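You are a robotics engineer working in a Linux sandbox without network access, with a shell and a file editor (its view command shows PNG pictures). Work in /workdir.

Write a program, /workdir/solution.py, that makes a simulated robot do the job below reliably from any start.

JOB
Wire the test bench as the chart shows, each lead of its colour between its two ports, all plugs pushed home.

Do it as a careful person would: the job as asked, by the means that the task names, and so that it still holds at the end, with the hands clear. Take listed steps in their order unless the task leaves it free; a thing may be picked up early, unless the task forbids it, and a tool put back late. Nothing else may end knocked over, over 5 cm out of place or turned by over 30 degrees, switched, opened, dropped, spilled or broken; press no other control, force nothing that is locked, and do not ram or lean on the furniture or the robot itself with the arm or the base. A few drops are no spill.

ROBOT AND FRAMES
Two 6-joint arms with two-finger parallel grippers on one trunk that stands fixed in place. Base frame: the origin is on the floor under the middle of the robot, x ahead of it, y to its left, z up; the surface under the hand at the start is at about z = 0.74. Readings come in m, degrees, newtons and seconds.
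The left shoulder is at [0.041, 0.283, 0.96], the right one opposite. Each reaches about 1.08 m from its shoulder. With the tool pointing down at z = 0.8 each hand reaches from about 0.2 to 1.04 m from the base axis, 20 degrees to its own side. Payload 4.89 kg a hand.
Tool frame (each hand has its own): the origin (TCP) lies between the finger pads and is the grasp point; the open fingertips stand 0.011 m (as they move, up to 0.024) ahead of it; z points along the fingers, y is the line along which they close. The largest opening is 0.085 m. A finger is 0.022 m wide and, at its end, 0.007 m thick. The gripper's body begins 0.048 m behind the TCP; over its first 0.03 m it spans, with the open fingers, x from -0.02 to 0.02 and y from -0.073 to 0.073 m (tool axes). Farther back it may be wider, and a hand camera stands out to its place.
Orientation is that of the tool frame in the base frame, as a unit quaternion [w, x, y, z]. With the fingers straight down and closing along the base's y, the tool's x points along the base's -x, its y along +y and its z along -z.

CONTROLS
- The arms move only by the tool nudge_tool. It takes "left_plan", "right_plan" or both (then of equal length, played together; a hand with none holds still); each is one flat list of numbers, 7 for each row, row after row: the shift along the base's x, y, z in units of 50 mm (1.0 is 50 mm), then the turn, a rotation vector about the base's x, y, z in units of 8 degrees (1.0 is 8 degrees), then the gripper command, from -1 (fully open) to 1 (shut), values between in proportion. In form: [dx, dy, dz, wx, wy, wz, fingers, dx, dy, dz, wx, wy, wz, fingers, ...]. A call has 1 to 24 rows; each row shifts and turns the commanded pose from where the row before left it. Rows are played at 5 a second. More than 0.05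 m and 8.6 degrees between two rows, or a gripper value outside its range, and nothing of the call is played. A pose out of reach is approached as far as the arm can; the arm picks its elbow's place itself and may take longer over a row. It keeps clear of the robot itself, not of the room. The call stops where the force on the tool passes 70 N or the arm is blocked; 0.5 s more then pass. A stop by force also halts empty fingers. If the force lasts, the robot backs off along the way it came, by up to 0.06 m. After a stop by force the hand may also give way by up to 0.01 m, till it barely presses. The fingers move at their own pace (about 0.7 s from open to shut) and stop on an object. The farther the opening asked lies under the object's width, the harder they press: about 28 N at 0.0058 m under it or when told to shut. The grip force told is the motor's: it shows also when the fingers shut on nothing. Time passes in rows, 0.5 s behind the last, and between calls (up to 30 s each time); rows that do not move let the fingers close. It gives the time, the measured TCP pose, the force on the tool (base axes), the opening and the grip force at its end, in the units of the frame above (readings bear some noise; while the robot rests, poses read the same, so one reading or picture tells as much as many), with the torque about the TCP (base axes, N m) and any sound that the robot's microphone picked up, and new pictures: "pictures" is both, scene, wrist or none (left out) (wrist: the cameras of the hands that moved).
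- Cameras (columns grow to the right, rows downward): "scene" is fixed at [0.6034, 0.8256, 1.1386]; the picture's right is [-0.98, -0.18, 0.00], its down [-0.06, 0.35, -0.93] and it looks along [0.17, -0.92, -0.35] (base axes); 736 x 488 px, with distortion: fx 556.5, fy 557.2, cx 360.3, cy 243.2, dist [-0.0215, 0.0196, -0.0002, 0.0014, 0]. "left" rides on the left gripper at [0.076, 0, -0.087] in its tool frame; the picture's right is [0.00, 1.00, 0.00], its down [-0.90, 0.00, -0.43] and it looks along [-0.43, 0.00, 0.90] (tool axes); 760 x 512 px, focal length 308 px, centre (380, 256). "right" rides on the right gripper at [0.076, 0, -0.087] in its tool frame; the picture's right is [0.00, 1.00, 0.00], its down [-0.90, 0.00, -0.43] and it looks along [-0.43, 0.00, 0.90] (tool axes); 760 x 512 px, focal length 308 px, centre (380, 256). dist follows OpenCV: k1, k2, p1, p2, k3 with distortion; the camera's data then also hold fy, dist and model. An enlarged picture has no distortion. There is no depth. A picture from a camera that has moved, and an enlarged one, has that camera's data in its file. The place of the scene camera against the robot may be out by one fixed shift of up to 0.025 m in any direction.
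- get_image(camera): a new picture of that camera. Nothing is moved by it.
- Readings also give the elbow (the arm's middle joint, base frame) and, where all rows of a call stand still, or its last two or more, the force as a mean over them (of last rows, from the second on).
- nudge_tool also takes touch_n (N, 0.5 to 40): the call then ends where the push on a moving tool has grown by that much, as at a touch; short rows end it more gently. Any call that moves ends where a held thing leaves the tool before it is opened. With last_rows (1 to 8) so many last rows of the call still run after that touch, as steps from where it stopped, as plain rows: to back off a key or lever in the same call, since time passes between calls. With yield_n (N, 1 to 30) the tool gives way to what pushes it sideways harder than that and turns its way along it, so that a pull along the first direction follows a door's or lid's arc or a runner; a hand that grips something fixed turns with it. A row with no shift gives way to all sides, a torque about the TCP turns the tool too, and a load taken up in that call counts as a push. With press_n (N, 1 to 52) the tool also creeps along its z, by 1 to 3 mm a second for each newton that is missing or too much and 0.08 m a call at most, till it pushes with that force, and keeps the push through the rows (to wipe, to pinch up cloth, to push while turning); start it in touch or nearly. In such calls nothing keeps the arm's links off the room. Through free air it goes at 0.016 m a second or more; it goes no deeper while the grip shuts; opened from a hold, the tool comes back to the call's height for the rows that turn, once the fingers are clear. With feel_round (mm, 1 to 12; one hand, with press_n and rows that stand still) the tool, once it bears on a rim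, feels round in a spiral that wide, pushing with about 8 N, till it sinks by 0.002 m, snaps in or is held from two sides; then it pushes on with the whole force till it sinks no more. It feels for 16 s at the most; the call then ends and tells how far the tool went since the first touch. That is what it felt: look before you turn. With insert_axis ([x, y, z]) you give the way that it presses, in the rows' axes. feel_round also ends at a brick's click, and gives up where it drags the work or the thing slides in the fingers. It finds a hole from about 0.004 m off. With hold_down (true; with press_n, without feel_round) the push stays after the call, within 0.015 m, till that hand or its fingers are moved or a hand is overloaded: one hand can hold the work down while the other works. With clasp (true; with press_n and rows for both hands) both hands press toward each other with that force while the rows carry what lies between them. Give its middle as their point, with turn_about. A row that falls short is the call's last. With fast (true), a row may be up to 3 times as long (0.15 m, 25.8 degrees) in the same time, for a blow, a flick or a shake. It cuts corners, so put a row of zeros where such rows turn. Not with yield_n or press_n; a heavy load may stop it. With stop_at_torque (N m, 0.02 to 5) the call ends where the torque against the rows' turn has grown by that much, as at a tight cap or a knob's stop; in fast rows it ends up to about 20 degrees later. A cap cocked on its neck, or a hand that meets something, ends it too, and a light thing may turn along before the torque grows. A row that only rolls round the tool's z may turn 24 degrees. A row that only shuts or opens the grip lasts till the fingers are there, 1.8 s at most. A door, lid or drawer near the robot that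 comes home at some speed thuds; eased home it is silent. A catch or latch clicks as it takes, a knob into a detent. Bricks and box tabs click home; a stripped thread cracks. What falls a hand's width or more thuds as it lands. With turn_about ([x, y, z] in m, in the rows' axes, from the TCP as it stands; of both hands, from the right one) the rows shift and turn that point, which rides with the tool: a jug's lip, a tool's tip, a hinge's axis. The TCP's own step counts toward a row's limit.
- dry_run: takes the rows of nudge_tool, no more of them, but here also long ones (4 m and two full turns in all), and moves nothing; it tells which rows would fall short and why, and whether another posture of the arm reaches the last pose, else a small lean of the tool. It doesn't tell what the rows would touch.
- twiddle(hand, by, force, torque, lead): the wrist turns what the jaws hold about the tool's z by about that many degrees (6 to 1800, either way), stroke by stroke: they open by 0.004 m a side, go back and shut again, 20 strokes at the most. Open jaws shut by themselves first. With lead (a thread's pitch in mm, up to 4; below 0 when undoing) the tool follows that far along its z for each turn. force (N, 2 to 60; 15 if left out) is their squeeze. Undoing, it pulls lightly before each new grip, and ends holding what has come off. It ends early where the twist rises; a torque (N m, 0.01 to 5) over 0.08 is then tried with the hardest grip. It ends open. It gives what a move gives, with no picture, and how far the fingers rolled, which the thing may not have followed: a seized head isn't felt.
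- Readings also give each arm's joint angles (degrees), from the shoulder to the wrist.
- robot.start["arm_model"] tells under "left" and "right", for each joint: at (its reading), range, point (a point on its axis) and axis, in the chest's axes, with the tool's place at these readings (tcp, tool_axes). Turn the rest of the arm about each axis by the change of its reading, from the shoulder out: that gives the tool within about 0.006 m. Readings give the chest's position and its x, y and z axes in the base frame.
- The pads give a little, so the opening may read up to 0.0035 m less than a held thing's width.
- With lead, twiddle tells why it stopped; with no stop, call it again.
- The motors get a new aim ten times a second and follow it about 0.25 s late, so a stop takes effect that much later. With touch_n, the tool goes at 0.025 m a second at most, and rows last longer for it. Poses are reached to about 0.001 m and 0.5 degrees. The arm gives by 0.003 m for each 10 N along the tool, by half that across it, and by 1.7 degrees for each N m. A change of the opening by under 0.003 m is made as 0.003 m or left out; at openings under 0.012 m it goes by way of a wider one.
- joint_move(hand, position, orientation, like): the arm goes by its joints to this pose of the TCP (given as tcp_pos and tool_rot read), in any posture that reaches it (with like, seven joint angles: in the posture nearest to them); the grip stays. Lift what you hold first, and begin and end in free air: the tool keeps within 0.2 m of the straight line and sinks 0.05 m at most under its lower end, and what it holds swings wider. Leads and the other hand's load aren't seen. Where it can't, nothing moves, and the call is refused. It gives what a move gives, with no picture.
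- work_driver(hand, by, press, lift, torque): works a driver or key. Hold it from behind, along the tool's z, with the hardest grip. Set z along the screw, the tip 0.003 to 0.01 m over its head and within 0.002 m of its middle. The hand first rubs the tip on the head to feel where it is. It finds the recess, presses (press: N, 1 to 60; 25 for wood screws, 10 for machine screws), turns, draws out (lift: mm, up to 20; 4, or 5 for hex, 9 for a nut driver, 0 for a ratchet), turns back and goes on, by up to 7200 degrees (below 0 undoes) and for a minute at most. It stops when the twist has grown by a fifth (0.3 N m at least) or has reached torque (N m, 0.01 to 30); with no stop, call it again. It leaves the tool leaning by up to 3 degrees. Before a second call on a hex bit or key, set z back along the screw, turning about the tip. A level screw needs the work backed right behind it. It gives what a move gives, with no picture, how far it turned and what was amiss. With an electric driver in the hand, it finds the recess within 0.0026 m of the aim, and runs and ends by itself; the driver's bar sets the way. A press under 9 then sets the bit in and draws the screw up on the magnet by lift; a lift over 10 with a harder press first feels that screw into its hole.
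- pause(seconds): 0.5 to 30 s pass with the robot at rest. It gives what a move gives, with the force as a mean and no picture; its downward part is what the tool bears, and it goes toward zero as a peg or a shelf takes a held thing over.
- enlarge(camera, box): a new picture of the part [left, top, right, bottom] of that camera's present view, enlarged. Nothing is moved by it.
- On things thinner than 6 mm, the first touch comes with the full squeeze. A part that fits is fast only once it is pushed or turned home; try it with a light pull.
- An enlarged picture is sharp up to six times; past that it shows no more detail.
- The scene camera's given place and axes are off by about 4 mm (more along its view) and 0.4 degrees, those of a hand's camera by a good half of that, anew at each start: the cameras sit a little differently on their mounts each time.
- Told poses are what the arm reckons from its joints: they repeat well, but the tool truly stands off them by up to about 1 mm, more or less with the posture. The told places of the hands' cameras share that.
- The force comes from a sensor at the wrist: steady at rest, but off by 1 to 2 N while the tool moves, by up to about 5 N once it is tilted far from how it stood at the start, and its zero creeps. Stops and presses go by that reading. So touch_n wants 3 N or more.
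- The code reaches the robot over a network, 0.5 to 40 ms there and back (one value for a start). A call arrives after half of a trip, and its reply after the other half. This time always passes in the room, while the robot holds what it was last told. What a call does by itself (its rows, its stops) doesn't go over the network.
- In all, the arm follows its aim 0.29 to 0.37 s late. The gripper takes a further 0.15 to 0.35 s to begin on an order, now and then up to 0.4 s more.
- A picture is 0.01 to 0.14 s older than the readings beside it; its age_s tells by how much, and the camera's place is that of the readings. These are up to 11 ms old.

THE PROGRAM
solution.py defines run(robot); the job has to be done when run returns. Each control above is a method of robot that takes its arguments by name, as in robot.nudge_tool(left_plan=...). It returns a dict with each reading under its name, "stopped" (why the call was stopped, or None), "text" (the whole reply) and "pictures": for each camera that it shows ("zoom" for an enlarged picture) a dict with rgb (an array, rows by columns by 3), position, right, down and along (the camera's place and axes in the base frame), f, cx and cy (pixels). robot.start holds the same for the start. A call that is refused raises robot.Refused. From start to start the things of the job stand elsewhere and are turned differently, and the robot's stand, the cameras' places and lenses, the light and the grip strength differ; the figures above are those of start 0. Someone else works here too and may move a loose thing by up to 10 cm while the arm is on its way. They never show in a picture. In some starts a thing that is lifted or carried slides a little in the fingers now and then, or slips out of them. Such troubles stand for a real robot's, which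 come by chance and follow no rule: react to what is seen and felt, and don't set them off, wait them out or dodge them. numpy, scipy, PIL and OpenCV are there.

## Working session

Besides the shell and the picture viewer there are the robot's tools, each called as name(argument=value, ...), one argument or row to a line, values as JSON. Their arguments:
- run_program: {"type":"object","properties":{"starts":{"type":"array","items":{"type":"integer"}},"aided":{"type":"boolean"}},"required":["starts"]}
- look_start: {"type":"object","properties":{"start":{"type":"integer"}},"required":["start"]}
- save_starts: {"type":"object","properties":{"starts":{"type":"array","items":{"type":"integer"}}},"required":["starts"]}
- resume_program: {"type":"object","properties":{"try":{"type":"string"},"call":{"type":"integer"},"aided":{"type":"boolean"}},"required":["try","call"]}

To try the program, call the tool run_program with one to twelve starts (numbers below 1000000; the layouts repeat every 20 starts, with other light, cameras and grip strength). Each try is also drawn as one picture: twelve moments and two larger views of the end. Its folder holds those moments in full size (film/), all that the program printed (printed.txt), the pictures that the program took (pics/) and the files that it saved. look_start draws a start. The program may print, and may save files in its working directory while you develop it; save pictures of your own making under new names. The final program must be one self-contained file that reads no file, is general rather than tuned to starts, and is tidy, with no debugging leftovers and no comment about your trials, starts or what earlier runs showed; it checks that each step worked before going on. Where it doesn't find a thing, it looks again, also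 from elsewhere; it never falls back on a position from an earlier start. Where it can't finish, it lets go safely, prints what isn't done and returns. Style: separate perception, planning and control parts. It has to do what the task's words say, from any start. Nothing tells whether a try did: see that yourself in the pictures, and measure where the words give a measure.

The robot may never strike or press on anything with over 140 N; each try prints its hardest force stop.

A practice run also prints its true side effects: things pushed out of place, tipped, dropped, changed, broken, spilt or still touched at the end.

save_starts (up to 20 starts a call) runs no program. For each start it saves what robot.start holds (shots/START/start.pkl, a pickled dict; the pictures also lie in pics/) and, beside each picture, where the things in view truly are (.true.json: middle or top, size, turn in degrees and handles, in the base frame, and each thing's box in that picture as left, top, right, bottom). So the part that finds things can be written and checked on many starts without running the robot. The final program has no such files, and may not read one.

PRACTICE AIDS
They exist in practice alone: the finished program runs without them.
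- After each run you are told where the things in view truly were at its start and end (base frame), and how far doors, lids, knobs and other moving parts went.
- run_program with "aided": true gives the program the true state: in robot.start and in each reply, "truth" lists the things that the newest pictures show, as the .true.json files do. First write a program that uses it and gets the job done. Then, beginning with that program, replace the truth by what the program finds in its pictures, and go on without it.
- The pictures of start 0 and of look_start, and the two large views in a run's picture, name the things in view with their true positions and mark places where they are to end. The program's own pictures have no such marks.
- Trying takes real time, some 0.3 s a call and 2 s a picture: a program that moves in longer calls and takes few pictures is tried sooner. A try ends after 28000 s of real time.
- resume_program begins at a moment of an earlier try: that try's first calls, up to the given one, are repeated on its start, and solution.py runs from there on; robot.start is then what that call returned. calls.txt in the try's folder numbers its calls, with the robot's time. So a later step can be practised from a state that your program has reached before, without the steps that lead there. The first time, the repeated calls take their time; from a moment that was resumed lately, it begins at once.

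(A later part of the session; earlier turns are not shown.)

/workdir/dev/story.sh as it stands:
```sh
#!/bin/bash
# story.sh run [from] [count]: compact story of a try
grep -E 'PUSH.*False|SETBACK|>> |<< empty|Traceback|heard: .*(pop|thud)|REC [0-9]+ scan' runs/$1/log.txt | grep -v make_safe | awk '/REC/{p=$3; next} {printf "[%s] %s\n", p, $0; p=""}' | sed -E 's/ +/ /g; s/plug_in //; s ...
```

```bash
cd /workdir && dev/story.sh 027_start271832 30 40; echo; sed -n 425,520p runs/027_start271832/log.txt | cut -c1-230
```

```text
[246] 1521 >> recheck 0
[] 1521 >> empty_among 
[] 1541 << empty_among []

 1044    mv r t824 0 [ 0.8821 -0.0057  0.0618] -0.3 20.9 -0.3 F [ 0.6  0.1 -0.2] gap 0.0161  
 1046    mv r t826 12 [ 0.8824 -0.0057  0.062 ] -0.3 20.5 -0.3 F [-1.4 -0.2  2.1] gap 0.0161 {'touch_n': 21.0} stopped in row 7 (right hand): the force on the tool changed by as much as was asked; the commanded pose now lies on th
 1046 AGAIN right wide False from [-4.4 -0.1 -0.2] to [ 7.6  0.4 -1.8] port [ 0.9055 -0.0065  0.04  ] tilt 21 prot 3.0
 1048    mv r t827 0 [ 0.883  -0.0052  0.0619] -0.2 21.0 0.0 F [1.1 0.7 0.1] gap 0.0247  
 1049    mv r t829 3 [ 0.861  -0.0056  0.1177] -0.2 21.0 0.0 F [0.8 0.5 0.2] gap 0.0247  
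 1050    mv r t831 7 [ 0.7212 -0.1153  0.3214] -0.0 6.0 -0.4 F [ 0.5 -0.   1. ] gap 0.0852  
 1052 REC 172 scan whiN(0.708,-0.247,-98|0.97|0.00) whiN(0.678,-0.222,-113|0.96|0.00) whiW(0.770,0.082,71|0.95|0.04)
 1053 TRACE white [3.4] [[0.678, -0.222]]
 1053 LAND white err [-3.  3.] yaw 18 score 0.96 crowd 0.00
 1053 >> plug_in right white narrow (0.678,-0.222,-113) -> the pink phone roll 0 landing None
 1058    mv r t838 19 [ 0.6663 -0.2482  0.126 ] -112.8 19.6 0.2 F [ 0.7 -0.1  1.1] gap 0.0204  
 1059 REC 176 scan whiN(0.708,-0.249,-98|0.97|0.00) whiN(0.677,-0.223,-110|0.95|0.00)
 1060    mv r t840 5 [ 0.6805 -0.2124  0.0395] -110.3 20.3 -0.1 F [ 0.9 -0.4  1.3] gap 0.0204  
 1062    mv r t842 10 [ 0.6812 -0.2133  0.0269] -110.3 20.3 -0.1 F [ 1.2 -0.1  2. ] gap 0.0204 {'touch_n': 4.0} stopped in row 9 (right hand): the force on the tool changed by as much as was asked; the commanded pose now lies on t
 1063    mv r t843 1 [ 0.6808 -0.2135  0.0278] -110.3 20.3 -0.1 F [ 1.2 -0.7  1.1] gap 0.0204  
 1063 << touch_down True level 0.0 felt [0.3]
 1064    mv r t844 0 [ 0.6808 -0.2134  0.0277] -109.9 20.3 -0.2 F [ 1.3 -0.3  0.5] gap 0.012  
 1076    mv r t853 19 [ 0.7843 -0.1992  0.0624] -0.2 20.3 -0.1 F [0.7 0.4 0.4] gap 0.012 {'touch_n': 8.0} 
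 1079 REC 178 measure_hold front [-12.1223   0.3601  32.691 ] tilt 36.3 prot 5.9 share 0.74 1.8s
 1079 !! SETBACK the plug sits badly in the fingers
 1079 SAY Setback: the plug sits badly in the fingers.
 1079 >> make_safe 
 1083    mv r t856 4 [ 0.7455 -0.1993  0.0449] -0.2 20.0 0.3 F [ 0.9 -0.   0.4] gap 0.012  
 1086    mv r t858 6 [ 0.7462 -0.1994  0.0289] -0.2 20.0 0.3 F [1.2 0.2 0.4] gap 0.012 {'touch_n': 4.0} 
 1088    mv r t860 0 [ 0.7462 -0.1994  0.0289] -0.2 20.0 0.3 F [1.  0.1 0.5] gap 0.0199  
 1090    mv r t861 3 [ 0.725  -0.1989  0.0849] -0.2 20.0 0.3 F [1.  0.4 0. ] gap 0.0199  
 1092    mv r t863 7 [ 0.7203 -0.1163  0.3219] -0.1 6.1 0.1 F [ 1.  -1.   0.4] gap 0.0847  
 1095 REC 180 scan whiN(0.708,-0.247,-98|0.97|0.00) whiW(0.770,0.082,71|0.96|0.03) whiN(0.756,-0.204,-20|0.95|0.00) whiN(0.717,-0.131,87|0.49|0.00) whiN(0.717,-0.169,-88|0.49|0.00)
 1095 TRACE white [ 5.4 45.   7. ] [[0.756, -0.204], [0.717, -0.131], [0.717, -0.169]]
 1095 LAND white err [75. 20.] yaw 111 score 0.95 crowd 0.00
 1095 >> plug_in right white narrow (0.756,-0.204,-20) -> the pink phone roll 0 landing None
 1098    mv r t868 7 [ 0.7847 -0.2151  0.127 ] -20.1 20.0 -0.1 F [1.  0.3 0.9] gap 0.0204  
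 1099 REC 184 scan whiN(0.758,-0.205,-21|0.95|0.00)
 1100    mv r t870 5 [ 0.7468 -0.2007  0.0393] -21.0 20.0 -0.1 F [0.8 0.6 0.5] gap 0.0204  
 1102    mv r t872 10 [ 0.7478 -0.2008  0.0265] -21.1 19.9 -0.1 F [ 1.8 -0.   1. ] gap 0.0204 {'touch_n': 4.0} stopped in row 9 (right hand): the force on the tool changed by as much as was asked; the commanded pose now lies on th
 1103    mv r t873 1 [ 0.7477 -0.2007  0.0275] -21.0 20.0 -0.1 F [1.2 0.2 0.9] gap 0.0204  
 1103 << touch_down True level 0.0 felt [-0.1]
 1104    mv r t875 0 [ 0.7478 -0.2007  0.0274] -21.0 20.0 -0.1 F [ 1.2 -0.   0.6] gap 0.0139  
 1106    mv r t876 0 [ 0.7478 -0.2007  0.0275] -21.0 20.0 -0.1 F [ 1.4 -0.2  0.8] gap 0.0223  
 1107    mv r t878 3 [ 0.7287 -0.1932  0.0838] -21.0 20.0 -0.1 F [1.2 0.2 0.4] gap 0.0223  
 1107 !! SETBACK the fingers did not get a proper hold
 1107 SAY Setback: the fingers did not get a proper hold.
 1107 >> make_safe 
 1108    mv r t879 3 [ 0.7094 -0.1858  0.1399] -21.0 20.0 -0.1 F [ 1.2 -0.1  0.3] gap 0.0223  
 1109    mv r t882 6 [ 0.721  -0.1158  0.322 ] -0.1 6.0 -0.0 F [ 0.2 -0.7  0.3] gap 0.0852  
 1112 REC 186 scan whiN(0.708,-0.247,-98|0.97|0.00) whiW(0.770,0.082,71|0.96|0.04) whiN(0.757,-0.204,-20|0.95|0.00)
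 1112 TRACE white [5.3] [[0.757, -0.204]]
 1112 LAND white err [76. 20.] yaw 111 score 0.95 crowd 0.00
 1112 >> plug_in right white narrow (0.757,-0.204,-20) -> the pink phone roll 0 landing None
 1114    mv r t886 6 [ 0.7841 -0.2141  0.1259] -20.1 20.0 -0.1 F [0.4 0.1 0.7] gap 0.0199  
 1115 REC 190 scan whiN(0.758,-0.205,-21|0.95|0.00)
 1117    mv r t888 5 [ 0.7473 -0.2008  0.0398] -21.3 20.1 -0.1 F [0.7 0.5 0.5] gap 0.0199  
 1118    mv r t890 11 [ 0.7485 -0.2007  0.0268] -21.3 19.9 -0.0 F [ 1.2 -0.1  1.6] gap 0.0199 {'touch_n': 4.0} stopped in row 10 (right hand): the force on the tool changed by as much as was asked; the commanded pose now lies on t
 1119    mv r t891 1 [ 0.7482 -0.2007  0.0275] -21.3 19.9 -0.0 F [ 1.  -0.1  1.2] gap 0.0199  
 1119 << touch_down True level 0.0 felt [0.2]
 1120    mv r t893 0 [ 0.7482 -0.2007  0.0274] -21.3 19.9 -0.0 F [ 1.  -0.1  1.3] gap 0.0139  
 1121    mv r t894 0 [ 0.7482 -0.2007  0.0274] -21.3 19.9 -0.0 F [1.2 0.1 1.2] gap 0.0223  
 1122    mv r t896 3 [ 0.7292 -0.1933  0.0838] -21.3 20.1 -0.1 F [1.1 0.5 0.7] gap 0.0223  
 1122 !! SETBACK the fingers did not get a proper hold
 1122 SAY Setback: the fingers did not get a proper hold.
 1122 >> make_safe 
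 1123    mv r t897 3 [ 0.7099 -0.1855  0.1398] -21.3 19.9 -0.0 F [1.  0.8 1.2] gap 0.0223  
 1124    mv r t900 6 [ 0.721  -0.1157  0.3218] 0.0 5.8 0.1 F [ 1.  -0.5  0.7] gap 0.0852  
 1127 REC 192 scan whiN(0.708,-0.247,-98|0.97|0.00) whiW(0.770,0.082,71|0.96|0.04) whiN(0.757,-0.204,-20|0.94|0.00) whiN(0.717,-0.166,-87|0.53|0.00) whiN(0.717,-0.130,86|0.51|0.00)
 1127 TRACE white [ 5.6  7.8 44.7] [[0.757, -0.204], [0.717, -0.166], [0.717, -0.13]]
 1127 LAND white err [76. 20.] yaw 111 score 0.94 crowd 0.00
 1127 >> plug_in right RESET -> hub port 3 roll 0 landing [ 0.7222 -0.2551  0.    ]
 1129    mv r t904 8 [ 0.8619 -0.0063  0.1187] -0.1 19.9 -0.1 F [ 0.8  0.4 -0.1] gap 0.0245  
 1131    mv r t906 5 [ 0.8832 -0.0073  0.0629] 0.4 20.3 0.1 F [ 1. -0.  0.] gap 0.0245  
 1132    mv r t908 0 [ 0.8829 -0.0067  0.0628] 0.4 20.3 0.2 F [0.3 2.3 0.2] gap 0.0161  
 1140    mv r t913 21 [ 0.8433 -0.0061  0.0629] 0.4 20.3 0.1 F [ 0.7 -0.2  0.4] gap 0.0161   heard: pop
 1159    mv r t928 13 [ 0.7407 -0.0061  0.3995] -0.1 19.9 -0.1 F [0.6 0.4 0.4] gap 0.0161 {'touch_n': 8.0} 
 1163    mv r t931 11 [ 0.7409 -0.1784  0.3704] 76.2 19.9 0.2 F [-0.4 -1.1  0.2] gap 0.0161  
 1174    mv r t938 27 [ 0.7847 -0.0063  0.0631] -0.2 20.1 0.0 F [0.5 0.7 0.5] gap 0.0161  
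 1177 REC 196 measure_hold front [-12.7229   0.0019  29.1016] tilt 22.0 prot 3.4 share 0.77 1.8s
 1179 REC 198 locate_port (array([ 0.9055, -0.0063,  0.04  ]), 0.956263712051902) 0.0s
 1181    mv r t942 5 [ 0.8539 -0.006   0.0623] 0.2 21.8 -0.1 F [ 0.5 -0.1  0.6] gap 0.0161  
 1182 REC 200 locate_port (array([ 0.9057, -0.0066,  0.04  ]), 0.8825441900949724) 0.0s
 1185    mv r t943 1 [ 0.8647 -0.0068  0.0617] 0.2 21.8 -0.1 F [ 0.4 -0.2  0.4] gap 0.0161  
 1186    mv r t944 1 [ 0.8693 -0.0063  0.0628] 0.2 21.8 -0.1 F [ 0.5 -0.1 -0.2] gap 0.0161  
 1191    mv r t948 19 [ 0.8831 -0.0063  0.0625] 0.1 21.0 0.1 F [0.2 0.1 0.6] gap 0.0161 {'touch_n': 21.0} stopped in row 17 (right hand): the force on the tool changed by as much as was asked; the commanded pose now lies on the ro
 1191 PUSH right wide True from [-4.8  0.3  0.5] to [ 8.6  0.4 -0.3] port [ 0.9057 -0.0066  0.04  ] tilt 22 prot 3.4
 1193    mv r t950 0 [ 0.8836 -0.007   0.0628] 0.1 21.7 -0.1 F [1.  0.8 0.1] gap 0.0209  
 1194    mv r t951 1 [ 0.8805 -0.0067  0.0607] 0.1 21.7 -0.1 F [0.6 0.9 0.7] gap 0.0209  
 1195    mv r t952 0 [ 0.8805 -0.0064  0.0608] 0.1 21.7 -0.1 F [0.2 2.3 0.9] gap 0.0161  
 1199    mv r t954 12 [ 0.8807 -0.0063  0.0611] 0.0 21.1 -0.0 F [-1.   0.1  0.6] gap 0.0161 {'touch_n': 21.0} stopped in row 8 (right hand): the force on the tool changed by as much as was asked; the commanded pose now lies on the
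 1199 AGAIN right wide False from [-4.8  0.3  0.5] to [ 6.3  0.3 -1.6] port [ 0.9057 -0.0066  0.04  ] tilt 22 prot 3.4
 1200    mv r t956 0 [ 0.8812 -0.007   0.061 ] -0.0 21.8 -0.2 F [0.7 1.2 0.3] gap 0.0247  
 1201    mv r t957 3 [ 0.8587 -0.0066  0.1163] -0.0 21.9 -0.2 F [0.3 0.3 0.6] gap 0.0247  
 1203    mv r t959 7 [ 0.7212 -0.1308  0.3219] 0.1 6.0 0.1 F [0.8 0.3 0.6] gap 0.0852  
 1205 REC 202 scan whiN(0.728,-0.237,-62|0.96|0.14) whiN(0.707,-0.247,-93|0.96|0.10) whiW(0.769,0.080,70|0.95|0.02)
 1206 TRACE white [4.3] [[0.728, -0.237]]
 1206 LAND white err [ 6. 18.] yaw 59 score 0.96 crowd 0.14
 1206 >> plug_in right RESET -> hub port 3 roll 0 landing [ 0.6813 -0.2254  0.    ]
 1209    mv r t964 8 [ 0.862  -0.0062  0.1183] 0.0 19.9 -0.0 F [0.4 0.2 0.9] gap 0.024  
 1210    mv r t966 5 [ 0.8831 -0.007   0.0632] -0.0 20.2 0.3 F [ 0.4 -0.1  0.8] gap 0.024  
```

```bash
cd /workdir && dev/story.sh 027_start207761; echo; dev/story.sh 027_start627187
```

```text
[] 1 >> survey 
[8] 53 >> rake right yellow test (0.865,-0.132,86) from [ 0.8734 -0.1732 0.0263] to [ 0.8203 -0.1732 0.0263]
[12] 79 >> rake right black test (0.870,-0.250,77) from [ 0.8698 -0.3 0.0263] to [ 0.8169 -0.3 0.0263]
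[16] 102 >> right black test (0.815,-0.249,86) -> the right black socket landing [ 0.79 -0.0435 0. ]
[28] 194 >> right black test (0.814,-0.048,104) -> the left black socket
[40] 251 >> right blue test (0.811,-0.460,-82) -> the right blue socket roll -20 landing [ 0.7198 -0.2726 0. ]
[52] 330 >> right RESET -> the right blue socket roll -20 landing [ 0.6789 -0.303 0. ]
[] 341 mv r t278 21 [ 0.8426 -0.5142 0.0608] 0.2 20.1 -20.2 F [-0.9 0.7 0. ] gap 0.0099 heard: pop
[62] 410 >> right blue test (0.672,-0.314,120) -> the left blue socket
[74] 459 >> right yellow test (0.816,-0.129,82) -> the right yellow socket roll -12 landing [ 0.7652 -0.2105 0. ]
[86] 546 >> right RESET -> the right yellow socket roll -12 landing [ 0.8138 -0.1971 0. ]
[] 558 mv r t450 21 [ 0.8431 -0.4778 0.0613] -0.1 20.0 -11.9 F [-0.7 0.8 0.1] gap 0.0099 heard: pop
[96] 632 >> right RESET -> the right yellow socket roll -12 landing [ 0.7892 -0.2029 0. ]
[] 645 mv r t513 21 [ 0.8429 -0.4773 0.0609] 0.2 19.8 -12.0 F [-0.7 0.7 0.6] gap 0.0099 heard: pop
[106] 726 >> right yellow test (0.777,-0.228,81) -> the left yellow socket
[110] 730 !! something lies in the fingers' way
[112] 737 >> right yellow test (0.777,-0.228,81) -> the left yellow socket
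[116] 746 !! the fingers came down on something
[118] 753 >> right RESET -> the right yellow socket roll -12 landing [ 0.742 -0.221 0. ]
[] 766 mv r t602 21 [ 0.8425 -0.4769 0.0614] -0.2 20.2 -12.1 F [-0.7 0.8 0.7] gap 0.0099 heard: pop
[128] 850 >> right yellow test (0.741,-0.233,94) -> the left yellow socket
[140] 915 >> right red test (0.679,-0.554,-95) -> the right red socket landing [ 0.79 -0.0776 0. ]
[152] 1003 >> right red test (0.779,-0.104,77) -> the left red socket
[164] 1064 >> clear left wide (0.842,0.267,92) -> [ 0.6714 -0.1535] yaw -100
[168] 1079 !! the fingers did not get a proper hold
[170] 1090 >> clear left wide (0.785,0.239,79) -> [ 0.6714 -0.1935] yaw -100
[176] 1154 >> clear left wide (0.837,0.339,88) -> [ 0.6877 -0.3064] yaw -100
[182] 1215 >> left wide (0.845,0.266,91) -> hub port 4 landing [0.7678 0.281 0. ]
[194] 1304 >> left narrow (0.762,0.265,86) -> the yellow phone
[206] 1362 >> right wide (0.685,-0.320,-100) -> hub port 3 landing [ 0.7223 -0.2023 0. ]
[218] 1451 >> right narrow (0.722,-0.197,-99) -> the pink phone
[230] 1505 >> left wide (0.671,-0.197,-101) -> hub port 1 landing [ 0.7443 -0.1427 0. ]
[242] 1577 >> right narrow (0.758,-0.136,-85) -> the green phone
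[254] 1624 >> left wide (0.734,0.343,77) -> hub port 2 landing [0.7013 0.3169 0. ]
[266] 1694 >> left narrow (0.702,0.314,104) -> the red phone
[270] 1735 >> recheck 0
[] 1735 >> empty_among 
[] 1755 << empty_among []

[] 1 >> survey 
[8] 56 >> right blue test (0.836,-0.165,96) -> the right blue socket roll -20 landing [ 0.7249 -0.2657 0. ]
[20] 138 >> right RESET -> the right blue socket roll -20 landing [ 0.819 -0.2298 0. ]
[] 150 mv r t129 21 [ 0.8477 -0.507 0.0614] -0.2 19.9 -20.1 F [ 0.1 0.3 -0.7] gap 0.0099 heard: pop
[30] 218 >> right RESET -> the right blue socket roll -20 landing [ 0.7039 -0.2796 0. ]
[] 231 mv r t196 21 [ 0.8478 -0.5073 0.0604] -0.1 20.3 -19.9 F [-0.7 0.6 -1. ] gap 0.0099 heard: pop
[40] 300 >> right blue test (0.718,-0.268,112) -> the left blue socket
[52] 356 >> right yellow test (0.794,-0.189,88) -> the right yellow socket roll -12 landing [ 0.7244 -0.2256 0. ]
[64] 435 >> right RESET -> the right yellow socket roll -12 landing [ 0.8184 -0.1896 0. ]
[] 449 mv r t373 21 [ 0.8471 -0.4698 0.0618] 0.4 19.8 -11.9 F [-0.1 0.5 -0.7] gap 0.0099 heard: pop
[74] 519 >> right yellow test (0.806,-0.217,74) -> the left yellow socket
[86] 580 >> right black test (0.722,-0.493,-95) -> the right black socket landing [ 0.7236 -0.0664 0. ]
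[98] 660 >> right black test (0.723,-0.072,101) -> the left black socket
[110] 721 >> right red test (0.679,-0.527,-91) -> the right red socket landing [ 0.7239 -0.1006 0. ]
[122] 801 >> right red test (0.718,-0.112,100) -> the left red socket
[134] 862 >> clear right narrow (0.852,-0.075,-93) -> [0.6606 0.0045] yaw 100
[140] 928 >> clear left wide (0.846,0.371,79) -> [0.75 0.1655] yaw 90
[146] 983 >> left wide (0.774,0.357,102) -> hub port 1 landing [ 0.7215 -0.1225 0. ]
[158] 1065 >> right narrow (0.735,-0.122,-95) -> the green phone
[170] 1124 >> left wide (0.752,0.168,94) -> hub port 4 landing [0.792 0.2966 0. ]
[182] 1213 >> left narrow (0.791,0.274,74) -> the yellow phone
[194] 1278 >> left wide (0.726,0.341,88) -> hub port 3 landing [ 0.7012 -0.1807 0. ]
[206] 1359 >> right narrow (0.710,-0.183,-100) -> the pink phone
[218] 1415 >> left wide (0.712,-0.319,-72) -> hub port 2 landing [0.7007 0.3248 0. ]
[230] 1490 >> left narrow (0.713,0.324,101) -> the red phone
[234] 1532 >> recheck 0
[] 1532 >> empty_among 
[] 1551 << empty_among []
```

```bash
cd /workdir && cat src/20_survey.py src/40_held.py src/50_reach.py
```

```text
# ======================================================================================
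# Perception: the bench, its ports and the chart
# ======================================================================================

def find_front_edge(views):
    """The yaw in which the table lies beyond its front edge, or None."""
    points, inward = [], []
    for view in views:
        mask = smooth(table_mask(view), 3.0)
        rows, columns = np.nonzero(np.abs(mask - 0.5) < 0.07)
        pixels = np.stack([columns, rows], axis=1).astype(float)
        slope = np.stack([np.gradient(mask, axis=k)[rows, columns] for k in (1, 0)], axis=1)
        points.append(view.on_table(pixels))
        inward.append(unit(view.on_table(pixels + unit(slope + 1e-9)) - points[-1]))
    points, inward = np.concatenate(points), np.concatenate(inward)
    best = np.zeros(len(points), bool)
    for yaw in np.arange(-75.0, 75.0, 1.0):
        facing = inward @ heading(yaw) > 0.95
        if facing.sum() > best.sum():
            depth = points @ heading(yaw)
            counts, edges = np.histogram(depth[facing], np.arange(0.0, 1.5, 0.005))
            middle = edges[np.convolve(counts, np.ones(3), "same").argmax()] + 0.0025
            on_line = facing & (np.abs(depth - middle) < 0.008)
            best = on_line if on_line.sum() > best.sum() else best
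    if best.sum() < 150:
        return None
    along = cv2.fitLine(points[best, :2].astype(np.float32), cv2.DIST_HUBER, 0.001, 1e-4, 1e-4)
    return float(np.degrees(np.arctan(-along[0, 0] / along[1, 0])))


def measure_bench(views):
    """The bench's outline as far as the views show it, and whether they show all of it."""
    grid = Grid((0.1, -1.3), (1.5, 1.3), 0.002)
    seen, table = np.zeros((2,) + grid.points.shape[:2])
    for view in views:
        shown = view.shows(grid.points)
        seen += shown
        table[shown] += sample(table_mask(view).astype(np.float32), view.project(grid.points[shown]))
    table, seen = table > 0.5 * seen, seen > 0
    widths = table.sum(1)
    front = np.argmax(widths > 0.5 * widths.max())
    strip = slice(front + 5, front + 100)
    columns = np.nonzero(table[strip].sum(0) > 20)[0]
    if not len(columns):
        raise Setback("the table top does not show")
    right, left = columns[[0, -1]]
    whole = all(seen[strip, np.clip(beyond, 0, len(grid.y) - 1)].sum() > 30
                for beyond in (right - 10, left + 10))
    ahead = 6
    ending = table[:-ahead] & seen[ahead:] & ~table[ahead:]
    last = front + 50 + np.argmax(ending[front + 50:].sum(1))
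    if ending[last].sum() < 0.5 * (left - right):
        return Bench(grid.x[front], grid.y[right], grid.y[left], grid.x[front] + WORKING_DEPTH), False
    face = last + int(np.median(table[last:last + ahead + 1, ending[last]].sum(0)))
    return Bench(grid.x[front], grid.y[right], grid.y[left], grid.x[face]), whole


def port_zones(kind, step, ringed):
    """Soft masks of a port's hole, rim, coloured ring (if `ringed`) and surround, and their window."""
    across = np.arange(-round(0.009 / step), round(0.009 / step) + 1) * step
    up = across[:, None]
    if kind is TEST:
        distance = np.hypot(across, up) - kind.tip_width / 2
    else:
        distance = np.maximum(np.abs(across) - kind.tip_width / 2, np.abs(up) - kind.tip_height / 2)
    limits = [PORT_PLAY, 2 * PORT_PLAY] + [SOCKET_RING - kind.tip_width / 2] * ringed
    within = [0.5 - 0.5 * np.tanh((distance - limit) / 0.0003) for limit in limits]
    zones = np.diff([np.zeros_like(distance), *within, np.ones_like(distance)], axis=0)
    return zones, distance < limits[-1] + 0.0012


def port_likeness(rgb, zones, window):
    """For each place of a face's picture, how much of its variance a port there would explain."""
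    basis = np.linalg.qr(np.column_stack([np.ones(window.sum()), zones[:-1, window].T]))[0]
    kernels = np.zeros((basis.shape[1],) + window.shape)
    kernels[:, window] = basis.T
    rgb = rgb.astype(float)
    mean, *parts = [(cv2.filter2D(rgb, -1, kernel) ** 2).sum(-1) for kernel in kernels]
    variance = cv2.filter2D((rgb ** 2).sum(-1), -1, window.astype(float)) - mean
    return sum(parts) / (variance + 40.0 * window.sum())


def face_points(middle, across, up):
    """Points of the upright face through `middle`: rows run upward, columns to the left."""
    return middle + np.stack(np.broadcast_arrays(0.0, across, up[:, None]), axis=-1)


def along_ray(eye, point, axis, value):
    """Where the ray from the eye through a point has that value on one axis."""
    return eye + (point - eye) * (value - eye[axis]) / (point[axis] - eye[axis])


def find_ports(view, bench):
    """The empty ports that a view shows."""
    step = 0.00025
    middle = np.array([bench.face, 0.0, PORT_HEIGHT])
    across = np.arange(bench.right, bench.left, step)
    across = across[view.shows(face_points(middle, across, np.zeros(1)))[0]]
    if len(across) < 100:
        return []
    points = face_points(middle, across, np.arange(-0.018, 0.018, step))
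    rgb = smooth(view.colours(points), 0.8)
    ports = []
    for kind in (WIDE, NARROW, TEST):
        zones, window = port_zones(kind, step, ringed=kind is TEST)
        half = len(window) // 2
        usable = ndimage.minimum_filter(view.shows(points), len(window), mode="constant")
        score = usable * port_likeness(rgb, zones, window)
        for row, column in zip(*np.nonzero((score == ndimage.maximum_filter(score, 41)) & (score > 0.6))):
            patch = rgb[row - half:row + half + 1, column - half:column + half + 1]
            ports.append(Port(kind, along_ray(view.eye, points[row, column], 2, PORT_HEIGHT),
                              np.median(patch[window & (zones[2] > 0.9)], axis=0), score[row, column]))
    return ports


def locate_port(view, port, reach):
    """Where a close view shows a port, within that reach of its known place, and how clearly."""
    step, position = 0.00015, port.position
    zones, window = port_zones(port.kind, step, ringed=False)
    half = len(window) // 2
    for search in (reach, 0.001):
        span = np.arange(-round(search / step) - half, round(search / step) + half + 1) * step
        points = face_points(position, span, span)
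        score = port_likeness(smooth(view.colours(points), 1.0), zones, window)[half:-half, half:-half]
        peak = np.unravel_index(score.argmax(), score.shape)
        summits = ndimage.label(score >= 0.9 * score.max())[0]
        row, column = ndimage.center_of_mass(score - 0.89 * score.max(), summits, summits[peak])
        up, across = span[half] + step * np.array([row, column])
        position = along_ray(view.eye, position + up * UP + across * LEFT, 2, position[2])
    return position, float(score.max())


def settle_ports(sightings):
    """One port for each place, the clearest of its sightings."""
    ports = []
    for port in sorted(sightings, key=lambda port: -port.score):
        if all(abs(port.position[1] - other.position[1]) > 0.02 for other in ports):
            ports.append(port)
    return sorted(ports, key=lambda port: -port.position[1])


def name_by_colour(ports, names, palette):
    """The ports in the order of these colour names."""
    seen, known = chroma([port.rgb for port in ports]), chroma([palette[name] for name in names])
    misfit = np.linalg.norm(known[:, None] - seen, axis=-1) ** 2
    return [ports[k] for k in optimize.linear_sum_assignment(misfit)[1]]


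def read_chart(view):
    """The phones' colours from the top of the chart down, or None if their swatches don't show."""
    rgb = smooth(view.rgb, 1.2)[:view.clear_rows]
    tint = chroma(rgb)
    references = chroma([*PHONE_RGB.values(), TABLE_RGB, LEAD_RGB["white"], (220, 200, 210)])
    nearest = np.linalg.norm(tint[:, :, None] - references, axis=-1).argmin(-1)
    swatches = []
    for number in range(len(PHONE_RGB)):
        mask = ndimage.binary_opening((nearest == number) & (rgb.max(-1) > 60), iterations=2)
        _, _, stats, centres = cv2.connectedComponentsWithStats(mask.astype(np.uint8))
        width, height, area = stats[:, 2:].T
        compact = (area > 0.6 * width * height) & (area > 40) & (area < 3000) & (width < 1.5 * height)
        swatches.append(np.column_stack([centres, np.sqrt(area)])[compact])
    for column in map(np.array, itertools.product(*swatches)):
        order = np.argsort(-column[:, 1])
        steps, size = np.diff(column[order, :2], axis=0), column[:, 2].mean()
        pitch = np.abs(steps.mean(0))
        if (np.ptp(steps, axis=0).max() < 0.4 * size and np.ptp(column[:, 2]) < 0.6 * size
                and pitch[0] < pitch[1] < 2.5 * size):
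            return [list(PHONE_RGB)[k] for k in order]
    return None


def chart_links(ports, phone_colours):
    """The chart's lines: the hub's ports count from the left, and test sockets pair by colour."""
    hub, phones, sockets = ([port for port in ports if port.kind is kind] for kind in (WIDE, NARROW, TEST))
    links = []
    for number, (port, phone, colour) in enumerate(
            zip(hub, name_by_colour(phones, phone_colours, PHONE_RGB), phone_colours), start=1):
        port.name, phone.name = f"hub port {number}", f"the {colour} phone"
        links.append(Link("white", (port, phone)))
    sockets = name_by_colour(sockets, TEST_COLOURS * 2, LEAD_RGB)
    for number, colour in enumerate(TEST_COLOURS):
        pair = sorted(sockets[number::len(TEST_COLOURS)], key=lambda port: -port.position[1])
        pair[0].name, pair[1].name = f"the left {colour} socket", f"the right {colour} socket"
        links.append(Link(colour, tuple(pair)))
    return links
# ======================================================================================
# Perception: a plug in the fingers
# ======================================================================================

def plug_solids(kind, gap):
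    """Points on the tip, the body and the sleeve of a plug that is held with that gap."""
    ball = unit(np.array([way for way in itertools.product(range(-2, 3), repeat=3) if any(way)]))
    corners = np.array(list(itertools.product((-0.5, 0.5), repeat=3)))

    def block(middle, size, radius):
        inner = middle * FORWARD + corners * (np.array(size) - 2 * radius)
        return (inner[:, None] + radius * ball).reshape(-1, 3)

    on_its_side = abs(gap - kind.height) < abs(gap - kind.width)
    section = (kind.height, kind.width) if on_its_side else (kind.width, kind.height)
    rounding = kind.tip_width / 2 if kind is TEST else 0.0007
    sleeve = np.concatenate([radius * ball * (0, 1, 1) - behind * FORWARD for radius, behind in
                             ((0.0028, kind.length), (0.0021, kind.length + SLEEVE_LENGTH))])
    return [block(0.0, (2 * kind.tip_length, kind.tip_width, kind.tip_height), rounding),
            block(-kind.length / 2, (kind.length, *section), EDGE_RADIUS), sleeve]


def edge_field(image, faint):
    """For each pixel the way in which the image rises, as a vector of length one at a strong edge."""
    slopes = np.dstack(np.gradient(smooth(image, 1.5)))
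    return slopes / np.sqrt((slopes ** 2).sum(-1, keepdims=True) + faint ** 2)


def measure_hold(view, tcp, tool_axes, hold, gap):
    """How a plug sits in the fingers, from its outline against the table, and the share found of that.

    The plug may have slid along the pads, and swivelled about the place where they press it.
    """
    def drawn(solids):
        sketch = np.zeros(view.rgb.shape[:2], np.uint8)
        for solid in solids:
            pixels = np.round(16 * view.project(tcp + solid @ tool_axes.T)).astype(np.int32)
            cv2.fillConvexPoly(sketch, cv2.convexHull(pixels), 1, shift=4)
        return sketch[:, 250:-250]

    def swivelled(points, pitch):
        pivot = -PIVOT_SETBACK * FORWARD
        level = pivot + (points - pivot) @ turned(0.0, pitch).T
        return hold.front + level @ turned(0.0, hold.tilt - 180.0).T

    clear = 1 - drawn(np.array(list(itertools.product(
        (-PAD_HALF_WIDTH - 0.0004, PAD_HALF_WIDTH), side * (gap / 2 + np.array([-0.0011, PAD_THICKNESS])),
        (TIP_REACH - 0.001, TIP_REACH - 0.037)))) for side in (-1, 1))[..., None]
    down, across = 70, 8
    logs = np.log(view.rgb[:, 250:-250] + 20.0)
    edges = np.dstack([edge_field(logs @ CONTRASTS[colour], 0.015) for colour in (hold.colour, "metal")])
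    edges = np.pad(clear * edges, ((down, down), (across, across), (0, 0)))
    tip, *solids = plug_solids(hold.kind, gap)
    matches = []
    for pitch in np.arange(-30.0, 30.5, 1.0):
        body = drawn(swivelled(solid, pitch) for solid in solids)
        outline = np.dstack(np.gradient(smooth(body | drawn([swivelled(tip, pitch)]), 1.0)))
        on_body = cv2.dilate(body, np.ones((7, 7)))[..., None]
        scores = cv2.matchTemplate(edges, np.dstack([outline * on_body, outline * (1 - on_body)]), cv2.TM_CCORR)
        row, column = np.unravel_index(scores.argmax(), scores.shape)
        length = np.linalg.norm(outline * np.roll(clear, (down - row, across - column), axis=(0, 1)), axis=-1).sum()
        matches.append((scores.max() - 0.3 * length, scores.max() / length, pitch, row, column))
    _, share, pitch, row, column = max(matches)
    front = view.beside(tcp + tool_axes @ swivelled(np.zeros(3), pitch), np.array([column - across, row - down]))
    return replace(hold, front=(front - tcp) @ tool_axes, tilt=hold.tilt + pitch), float(share)
# ======================================================================================
# Planning: what an arm can reach
# ======================================================================================

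LINK_RADIUS = 0.078         # of the arm's joint housings, with a margin
JOINT_MARGINS = np.array([8.0, 8.0, 18.0, 8.0, 8.0, 6.0])
HAND_CORNERS = np.array([(x, y, z) for x, half, z in ((0.100, 0.025, -0.085), (0.0, 0.078, -0.055),
                                                     (-0.075, 0.025, -0.100), (0.0, 0.055, 0.020))
                         for y in (-half, half)])


class Kinematics:
    """An arm's joints: which poses they reach, and where the links then lie."""

    def __init__(self, start, side, frame):
        model, chest = start["arm_model"][side], np.array(start["chest axes"])
        turning = np.any(model["axis"], axis=1)
        self.points = frame.point(model["point"] @ chest + start["chest position"])[turning]
        self.axes = frame.vector(model["axis"] @ chest)[turning]
        self.tcp = frame.point(model["tcp"] @ chest + start["chest position"])
        self.tool_axes = frame.vector(model["tool_axes"] @ chest).T
        self.limits = ((model["range"] - np.array(model["at"])[:, None])[turning]
                       + JOINT_MARGINS[:, None] * (1, -1))

    def forward(self, angles):
        """The joints' places and axes, and the tool's, with the joints turned by these angles."""
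        turns = Rotation.from_rotvec(self.axes * angles[:, None], degrees=True).as_matrix()
        rotation, shift, points, axes = np.eye(3), np.zeros(3), [], []
        for point, axis, turn in zip(self.points, self.axes, turns):
            points.append(rotation @ point + shift)
            axes.append(rotation @ axis)
            rotation, shift = rotation @ turn, shift + rotation @ (point - turn @ point)
        return np.array(points), np.array(axes), rotation @ self.tcp + shift, rotation @ self.tool_axes

    def solve(self, pose):
        """The joints' places nearest to that pose, and whether it is reached within their ranges."""
        angles, goal = np.zeros(len(self.axes)), pose.axes
        for _ in range(30):
            points, axes, tcp, tool_axes = self.forward(angles)
            miss = np.concatenate([pose.position - tcp,
                                   0.3 * Rotation.from_matrix(goal @ tool_axes.T).as_rotvec()])
            if np.linalg.norm(miss) < 0.001:
                angles[-1] = self.limits[-1].mean() + wrap(angles[-1] - self.limits[-1].mean())
                return points, bool(np.all((self.limits[:, 0] < angles) & (angles < self.limits[:, 1])))
            slopes = np.hstack([np.cross(axes, tcp - points), 0.3 * axes])
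            step = np.degrees(slopes @ np.linalg.solve(slopes.T @ slopes + 1e-4 * np.eye(6), miss))
            angles += step * min(1.0, 30.0 / np.abs(step).max())
        return points, False

    def unwound(self, pose):
        """The same pose with its yaw counted from the arm's own heading, as the wrist turns."""
        points = self.solve(pose)[0]
        own = yaw_of(points[3] - points[0])
        return replace(pose, yaw=own + wrap(pose.yaw - own))

    def allows(self, pose, bench):
        """Whether the arm reaches that pose and stays off the wall."""
        points, reached = self.solve(pose)
        corners = pose.position + HAND_CORNERS @ pose.axes.T
        return (reached and points[2:, 1].min() - LINK_RADIUS > bench.right
                and corners[:, 1].min() - 0.01 > bench.right)

    def allows_path(self, poses, bench):
        poses = [self.unwound(pose) for pose in poses]
        return all(self.allows(first.toward(last, share), bench)
                   for first, last in zip(poses, poses[1:]) for share in (0.25, 0.5, 0.75, 1.0))
```

```bash
cd /workdir && cat src/30_leads.py; ls pics | head
```

```text
# ======================================================================================
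# Perception: the leads on the table
# ======================================================================================

def table_shading(rgb, table, valid, blur):
    """What the bare table would look like at each pixel, with the soft shadows on it."""
    bare = ndimage.binary_erosion((unlike_table(rgb, table) < 1.0) & valid, iterations=2).astype(np.float32)
    small = cv2.resize(np.dstack([rgb * bare[..., None], bare]), None, fx=0.125, fy=0.125,
                       interpolation=cv2.INTER_AREA)
    mixed = smooth(small, blur / 8) + 0.01 * smooth(small, blur / 2) + 1e-5 * np.append(table, 1.0)
    return cv2.resize((mixed[..., :3] / mixed[..., 3:]).astype(np.float32), rgb.shape[1::-1])


def lead_masks(rgb, shading):
    """For each colour of lead, the pixels that have it."""
    logs = np.log((rgb + 4.0) / (shading + 4.0))
    green, blue = logs[..., 1] - logs[..., 0], logs[..., 2] - logs[..., 0]
    masks = {"red": green < -0.6, "yellow": (green > -0.6) & (blue < -0.7), "blue": blue > 0.28}
    warm = ndimage.binary_opening(masks["red"] | masks["yellow"])
    plain = ~ndimage.binary_dilation(warm, iterations=2) & (blue < 0.15)
    masks["white"] = plain & (logs[..., 0] - 1.5 * blue > 0.45) & (logs[..., 2] > -0.25)
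    masks["black"] = plain & (logs[..., 2] + 1.5 * blue < -0.7) & (logs[..., 2] < -0.25)
    return masks


class Scan:
    """What lies on the table, from views out of one place."""

    def __init__(self, views, bench, low, high, step):
        self.grid, self.eye = Grid(low, high, step, z=0.003), views[0].eye
        rgb, seen = self.grid.picture(views)
        rgb = smooth(rgb, 0.7)
        points = self.grid.points
        over_devices = points + (self.eye - points) * DEVICE_HEIGHT / self.eye[2]
        self.valid = (ndimage.binary_erosion(seen, iterations=3) & (bench.edge_distance(points) > 0.003)
                      & (points[..., 1] > bench.right + 0.006)
                      & ~bench.in_row(points, 0.007) & ~bench.in_row(over_devices))
        table = table_colour(rgb[self.valid])
        shading = table_shading(rgb, TABLE_RGB if table is None else table, self.valid, 0.008 / step)
        self.masks = {colour: ndimage.binary_opening(mask & self.valid).astype(np.float32)
                      for colour, mask in lead_masks(rgb, shading).items()}
        self.taken = np.max(list(self.masks.values()), axis=0)
        self.clutter = smooth(self.taken, 0.02 / step)
        self.lightness = np.log(rgb[..., 0] + 4.0)
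        self.plugs = [plug for colour in self.masks for plug in self.find_plugs(colour)]

    def apparent(self, points):
        """Where points at any height show on the raster."""
        return self.eye + (points - self.eye) * (self.eye[2] - self.grid.z) / (self.eye[2] - points[..., 2:])

    def plug_likeness(self, layer, kind, middles, yaws):
        """How well a layer shows a plug's body at each of these places and yaws, its cable behind."""
        forward, sideways = heading(yaws)[:, None], heading(yaws + 90.0)[:, None]
        lean = (middles.mean(0) - self.eye) * kind.height / 2 / self.eye[2]
        length = kind.length / 2 + 0.6 * np.abs(forward @ lean)[..., None]
        width = kind.width / 2 + 0.6 * np.abs(sideways @ lean)[..., None]

        def cover(along, beyond, across, aside):
            along, beyond, across, aside = (np.ravel(part)[:, None] for part in
                                            np.broadcast_arrays(along, beyond, across, aside))
            offsets = forward * (along * length + beyond) + sideways * (across * width + aside)
            return self.grid.read(layer, self.apparent(middles)[:, None, None] + offsets).mean(-1)

        sides, spread = np.array([[-1.0], [1.0]]), np.linspace(-0.7, 0.7, 5)
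        body = (cover(spread, 0.0, sides, -0.001 * sides) + cover(sides, -0.001 * sides, spread, 0.0)) / 2
        flanks = cover(spread, 0.0, sides, 0.002 * sides)
        shoulders = cover(-1.0, np.array([-0.002, -0.005]), 0.0, sides * (kind.width / 2 + 0.0005))
        cable = cover(-1.0, -np.arange(0.002, 0.026, 0.003), 0.0, 0.0)
        ahead = cover(1.0, kind.tip_length + np.array([0.002, 0.005, 0.008]), 0.0, 0.001 * sides)
        cheeks = cover(1.0, np.array([0.002, 0.004]), sides, 0.0)
        return body + 0.4 * (cable - 1) - 0.5 * flanks - 0.25 * (shoulders + cheeks) - 0.15 * ahead

    def fit_plug(self, colour, layer, kind, middle):
        """The plug of that kind that fits best near a place."""
        yaw, middle = 0.0, np.array([*middle[:2], kind.height / 2])
        for reach, turn, count in ((0.006, 180.0, 48), (0.002, 8.0, 9), (0.0007, 2.0, 5)):
            span = np.linspace(-reach, reach, 7)
            middles = middle + np.array(list(itertools.product(span, span, [0.0])))
            yaws = yaw + np.linspace(-turn, turn, count)
            scores = self.plug_likeness(layer, kind, middles, yaws)
            best, best_yaw = np.unravel_index(scores.argmax(), scores.shape)
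            middle, yaw = middles[best], yaws[best_yaw]
        return Plug(colour, kind, middle, wrap(yaw), float(scores.max()))

    def find_plugs(self, colour):
        mask, step = self.masks[colour], self.grid.step
        kinds = (WIDE, NARROW) if colour == "white" else (TEST,)
        solid = cv2.morphologyEx(mask, cv2.MORPH_CLOSE, np.ones((3, 3)))
        depth = smooth(cv2.distanceTransform(solid.astype(np.uint8), cv2.DIST_L2, 5), 0.002 / step) * step
        peaks = (depth == ndimage.maximum_filter(depth, int(0.012 / step))) & (depth > 0.19 * kinds[-1].width)
        layer = smooth(solid, 0.0007 / step)
        fits = [self.fit_plug(colour, layer, kind, middle) for middle in self.grid.points[peaks] for kind in kinds]
        plugs = []
        for plug in sorted(fits, key=lambda plug: -plug.score):
            if plug.score > 0.45 and all(np.linalg.norm(plug.position - other.position) > 0.012 for other in plugs):
                plugs.append(plug)
        return plugs

    def shows(self, points):
        return bool(np.all(self.grid.read(self.valid.astype(np.float32), points) > 0.5))

    def clutter_at(self, point):
        return float(self.grid.read(self.clutter, point, 0.05))

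    def taken_share(self, low, high):
        """The share of a rectangle of the table that things take up."""
        return float(self.grid.read(self.taken, Grid(low, high, 0.001).points).mean())

    def crowding(self, plug):
        """The share of the fingers' places beside a plug that other things take up."""
        sideways = heading(plug.yaw + 90.0)
        lean = abs((plug.position - self.eye) @ sideways) / self.eye[2] * plug.kind.height / 2
        across = plug.kind.width / 2 + np.linspace(lean + 0.002, 0.012, 12)
        points = (plug.position + np.linspace(-0.014, 0.010, 13)[:, None, None] * heading(plug.yaw)
                  + np.concatenate([across, -across])[:, None] * sideways)
        return float(self.grid.read(self.taken, self.apparent(points)).mean())

    def follow_cable(self, colour, start, yaw):
        """The likeliest courses of a cable from a point on.

        Yields for each step the length so far, and the courses' points, last yaws and costs.
        """
        stride, turns = 0.005, np.arange(-18.0, 19.0, 4.5)
        mask = self.masks[colour]
        layer = np.maximum(smooth(mask, 0.001 / self.grid.step), 0.6 * (self.taken - mask))
        shifts = np.linspace(-0.003, 0.003, 7)[:, None] * heading(yaw + 90.0)
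        courses = (self.apparent(start) + shifts)[:, None]
        yaws, costs = np.full(len(courses), float(yaw)), np.zeros(len(courses))
        for count in range(1, int(1.25 * CABLE_LENGTH / stride)):
            yaws = (yaws[:, None] + turns).ravel()
            parents = np.repeat(np.arange(len(courses)), len(turns))
            ends = courses[parents, -1] + stride * heading(yaws)
            missing = 1.0 - self.grid.read(layer, np.stack([ends, ends - stride / 2 * heading(yaws)])).mean(0)
            costs = (costs[:, None] + (turns / 25.0) ** 2).ravel() + 3.0 * missing ** 2
            order = np.argsort(costs)
            cells = np.column_stack([ends[order, :2] / 0.0015, yaws[order] / 9.0]).round()
            kept = order[np.sort(np.unique(cells, axis=0, return_index=True)[1])[:600]]
            courses = np.concatenate([courses[parents[kept]], ends[kept, None]], axis=1)
            yaws, costs = yaws[kept], costs[kept]
            yield count * stride, courses, yaws, costs

    def trace(self, colour, start, yaw, plugs):
        """For each of these plugs, how unlikely it is to end the cable that leaves a point, and by which course."""
        doubts, best = np.full(len(plugs), np.inf), [None] * len(plugs)
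        for length, courses, yaws, costs in self.follow_cable(colour, start, yaw):
            for number, plug in enumerate(plugs):
                total = (costs + (np.linalg.norm(courses[:, -1] - self.apparent(plug.cable_end), axis=1) / 0.004) ** 2
                         + (wrap(yaws - plug.yaw) / 20.0) ** 2 + ((length - CABLE_LENGTH) / 0.015) ** 2)
                if total.min() < doubts[number]:
                    doubts[number], best[number] = total.min(), courses[total.argmin()]
        return doubts, best

    def course(self, plug, length):
        """Points of the cable behind a plug, as far as it shows within that length."""
        for covered, courses, _, costs in self.follow_cable(plug.colour, plug.cable_end, plug.yaw + 180.0):
            if covered > length or costs.min() > 14.0:
                break
            course = courses[costs.argmin()]
        return course[self.grid.read(self.masks[plug.colour], course) > 0.5]

    def passes_under(self, lead):
        """The points of a lead near which another cable breaks it: by its colour or, if both are white, its shadow."""
        colour = lead.plugs[0].colour
        if colour == "white":
            breaks = (ndimage.grey_closing(ndimage.maximum_filter(self.lightness, 5), 11) - self.lightness) / 0.11
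        else:
            breaks = 2.0 * smooth(self.taken - self.masks[colour], 0.7)
        line = ndimage.gaussian_filter1d(ndimage.zoom(lead.line, (8, 1), order=1), 4, axis=0, mode="nearest")[56:-56]
        span = 40
        if len(line) <= span:
            return np.zeros((0, 3))
        across = np.cross(UP, unit(np.gradient(line, axis=0)))
        band = self.grid.read(breaks, line[:, None] + np.linspace(-0.0021, 0.0021, 15)[:, None] * across[:, None])
        # For each stretch of the line, the highest break on the easiest way through it.
        barrier = band[:-span]
        for ahead in range(1, span):
            barrier = np.maximum(band[ahead:ahead - span], ndimage.minimum_filter1d(barrier, 3, axis=1))
        return line[span // 2:-span // 2][barrier.min(1) > 1.0]

    def leads(self, colours):
        """The loose leads of these colours."""
        plugs = sorted((plug for plug in self.plugs if plug.colour in colours), key=lambda plug: -plug.score)
        pairs = []
        for number, plug in enumerate(plugs):
            others = [other for other in plugs[(number + 1) * (plug.kind is TEST):]
                      if other.colour == plug.colour and other.kind is not WIDE]
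            if plug.kind is not NARROW and others:
                for other, doubt, course in zip(others, *self.trace(plug.colour, plug.cable_end, plug.yaw + 180.0,
                                                                    others)):
                    pairs.append((2.0 - plug.score - other.score if plug.kind is TEST else doubt,
                                  Lead([plug, other], np.concatenate([plug.line, course, other.line[::-1]]))))
        leads = []
        for doubt, lead in sorted(pairs, key=lambda pair: pair[0]):
            if doubt < 12.0 and all(end in plugs for end in lead.plugs):
                leads.append(lead)
                plugs = [plug for plug in plugs if plug not in lead.plugs]
        leads += [Lead([plug], np.concatenate([plug.line, self.course(plug, CABLE_LENGTH)]))
                  for plug in plugs if plug.score > 0.55]
        for lead in leads:
            points = self.passes_under(lead)[:, None, :2]
            lead.under = [other for other in leads if other is not lead
                          and np.any(np.linalg.norm(points - other.line[:, :2], axis=-1) < 0.004)]
        return leads

    def loose_end(self, link):
        """The plug at the free end of a lead whose other end is home, or None if that is in doubt."""
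        port, = link.open_ports
        plugs = [plug for plug in self.plugs if (plug.colour, plug.kind) == (link.colour, port.kind)]
        if port.kind is TEST:
            return max(plugs, key=lambda plug: plug.score, default=None)
        plugs = [plug for plug in plugs if not any(plug.matches(other, 0.008, 12.0) for other in link.strangers)]
        if not plugs:
            return None
        doubts = np.minimum(self.trace(link.colour, link.other(port).cable_end, 180.0, plugs)[0], 30.0)
        doubts += [8.0 * (0.95 - plug.score) + min(np.linalg.norm(plug.position - link.landing) / 0.04, 4.0) - 4.0
                   for plug in plugs]
        least, second = np.sort(np.append(doubts, 30.0))[:2]
        return plugs[doubts.argmin()] if least < min(12.0, second - 4.0) else None
```

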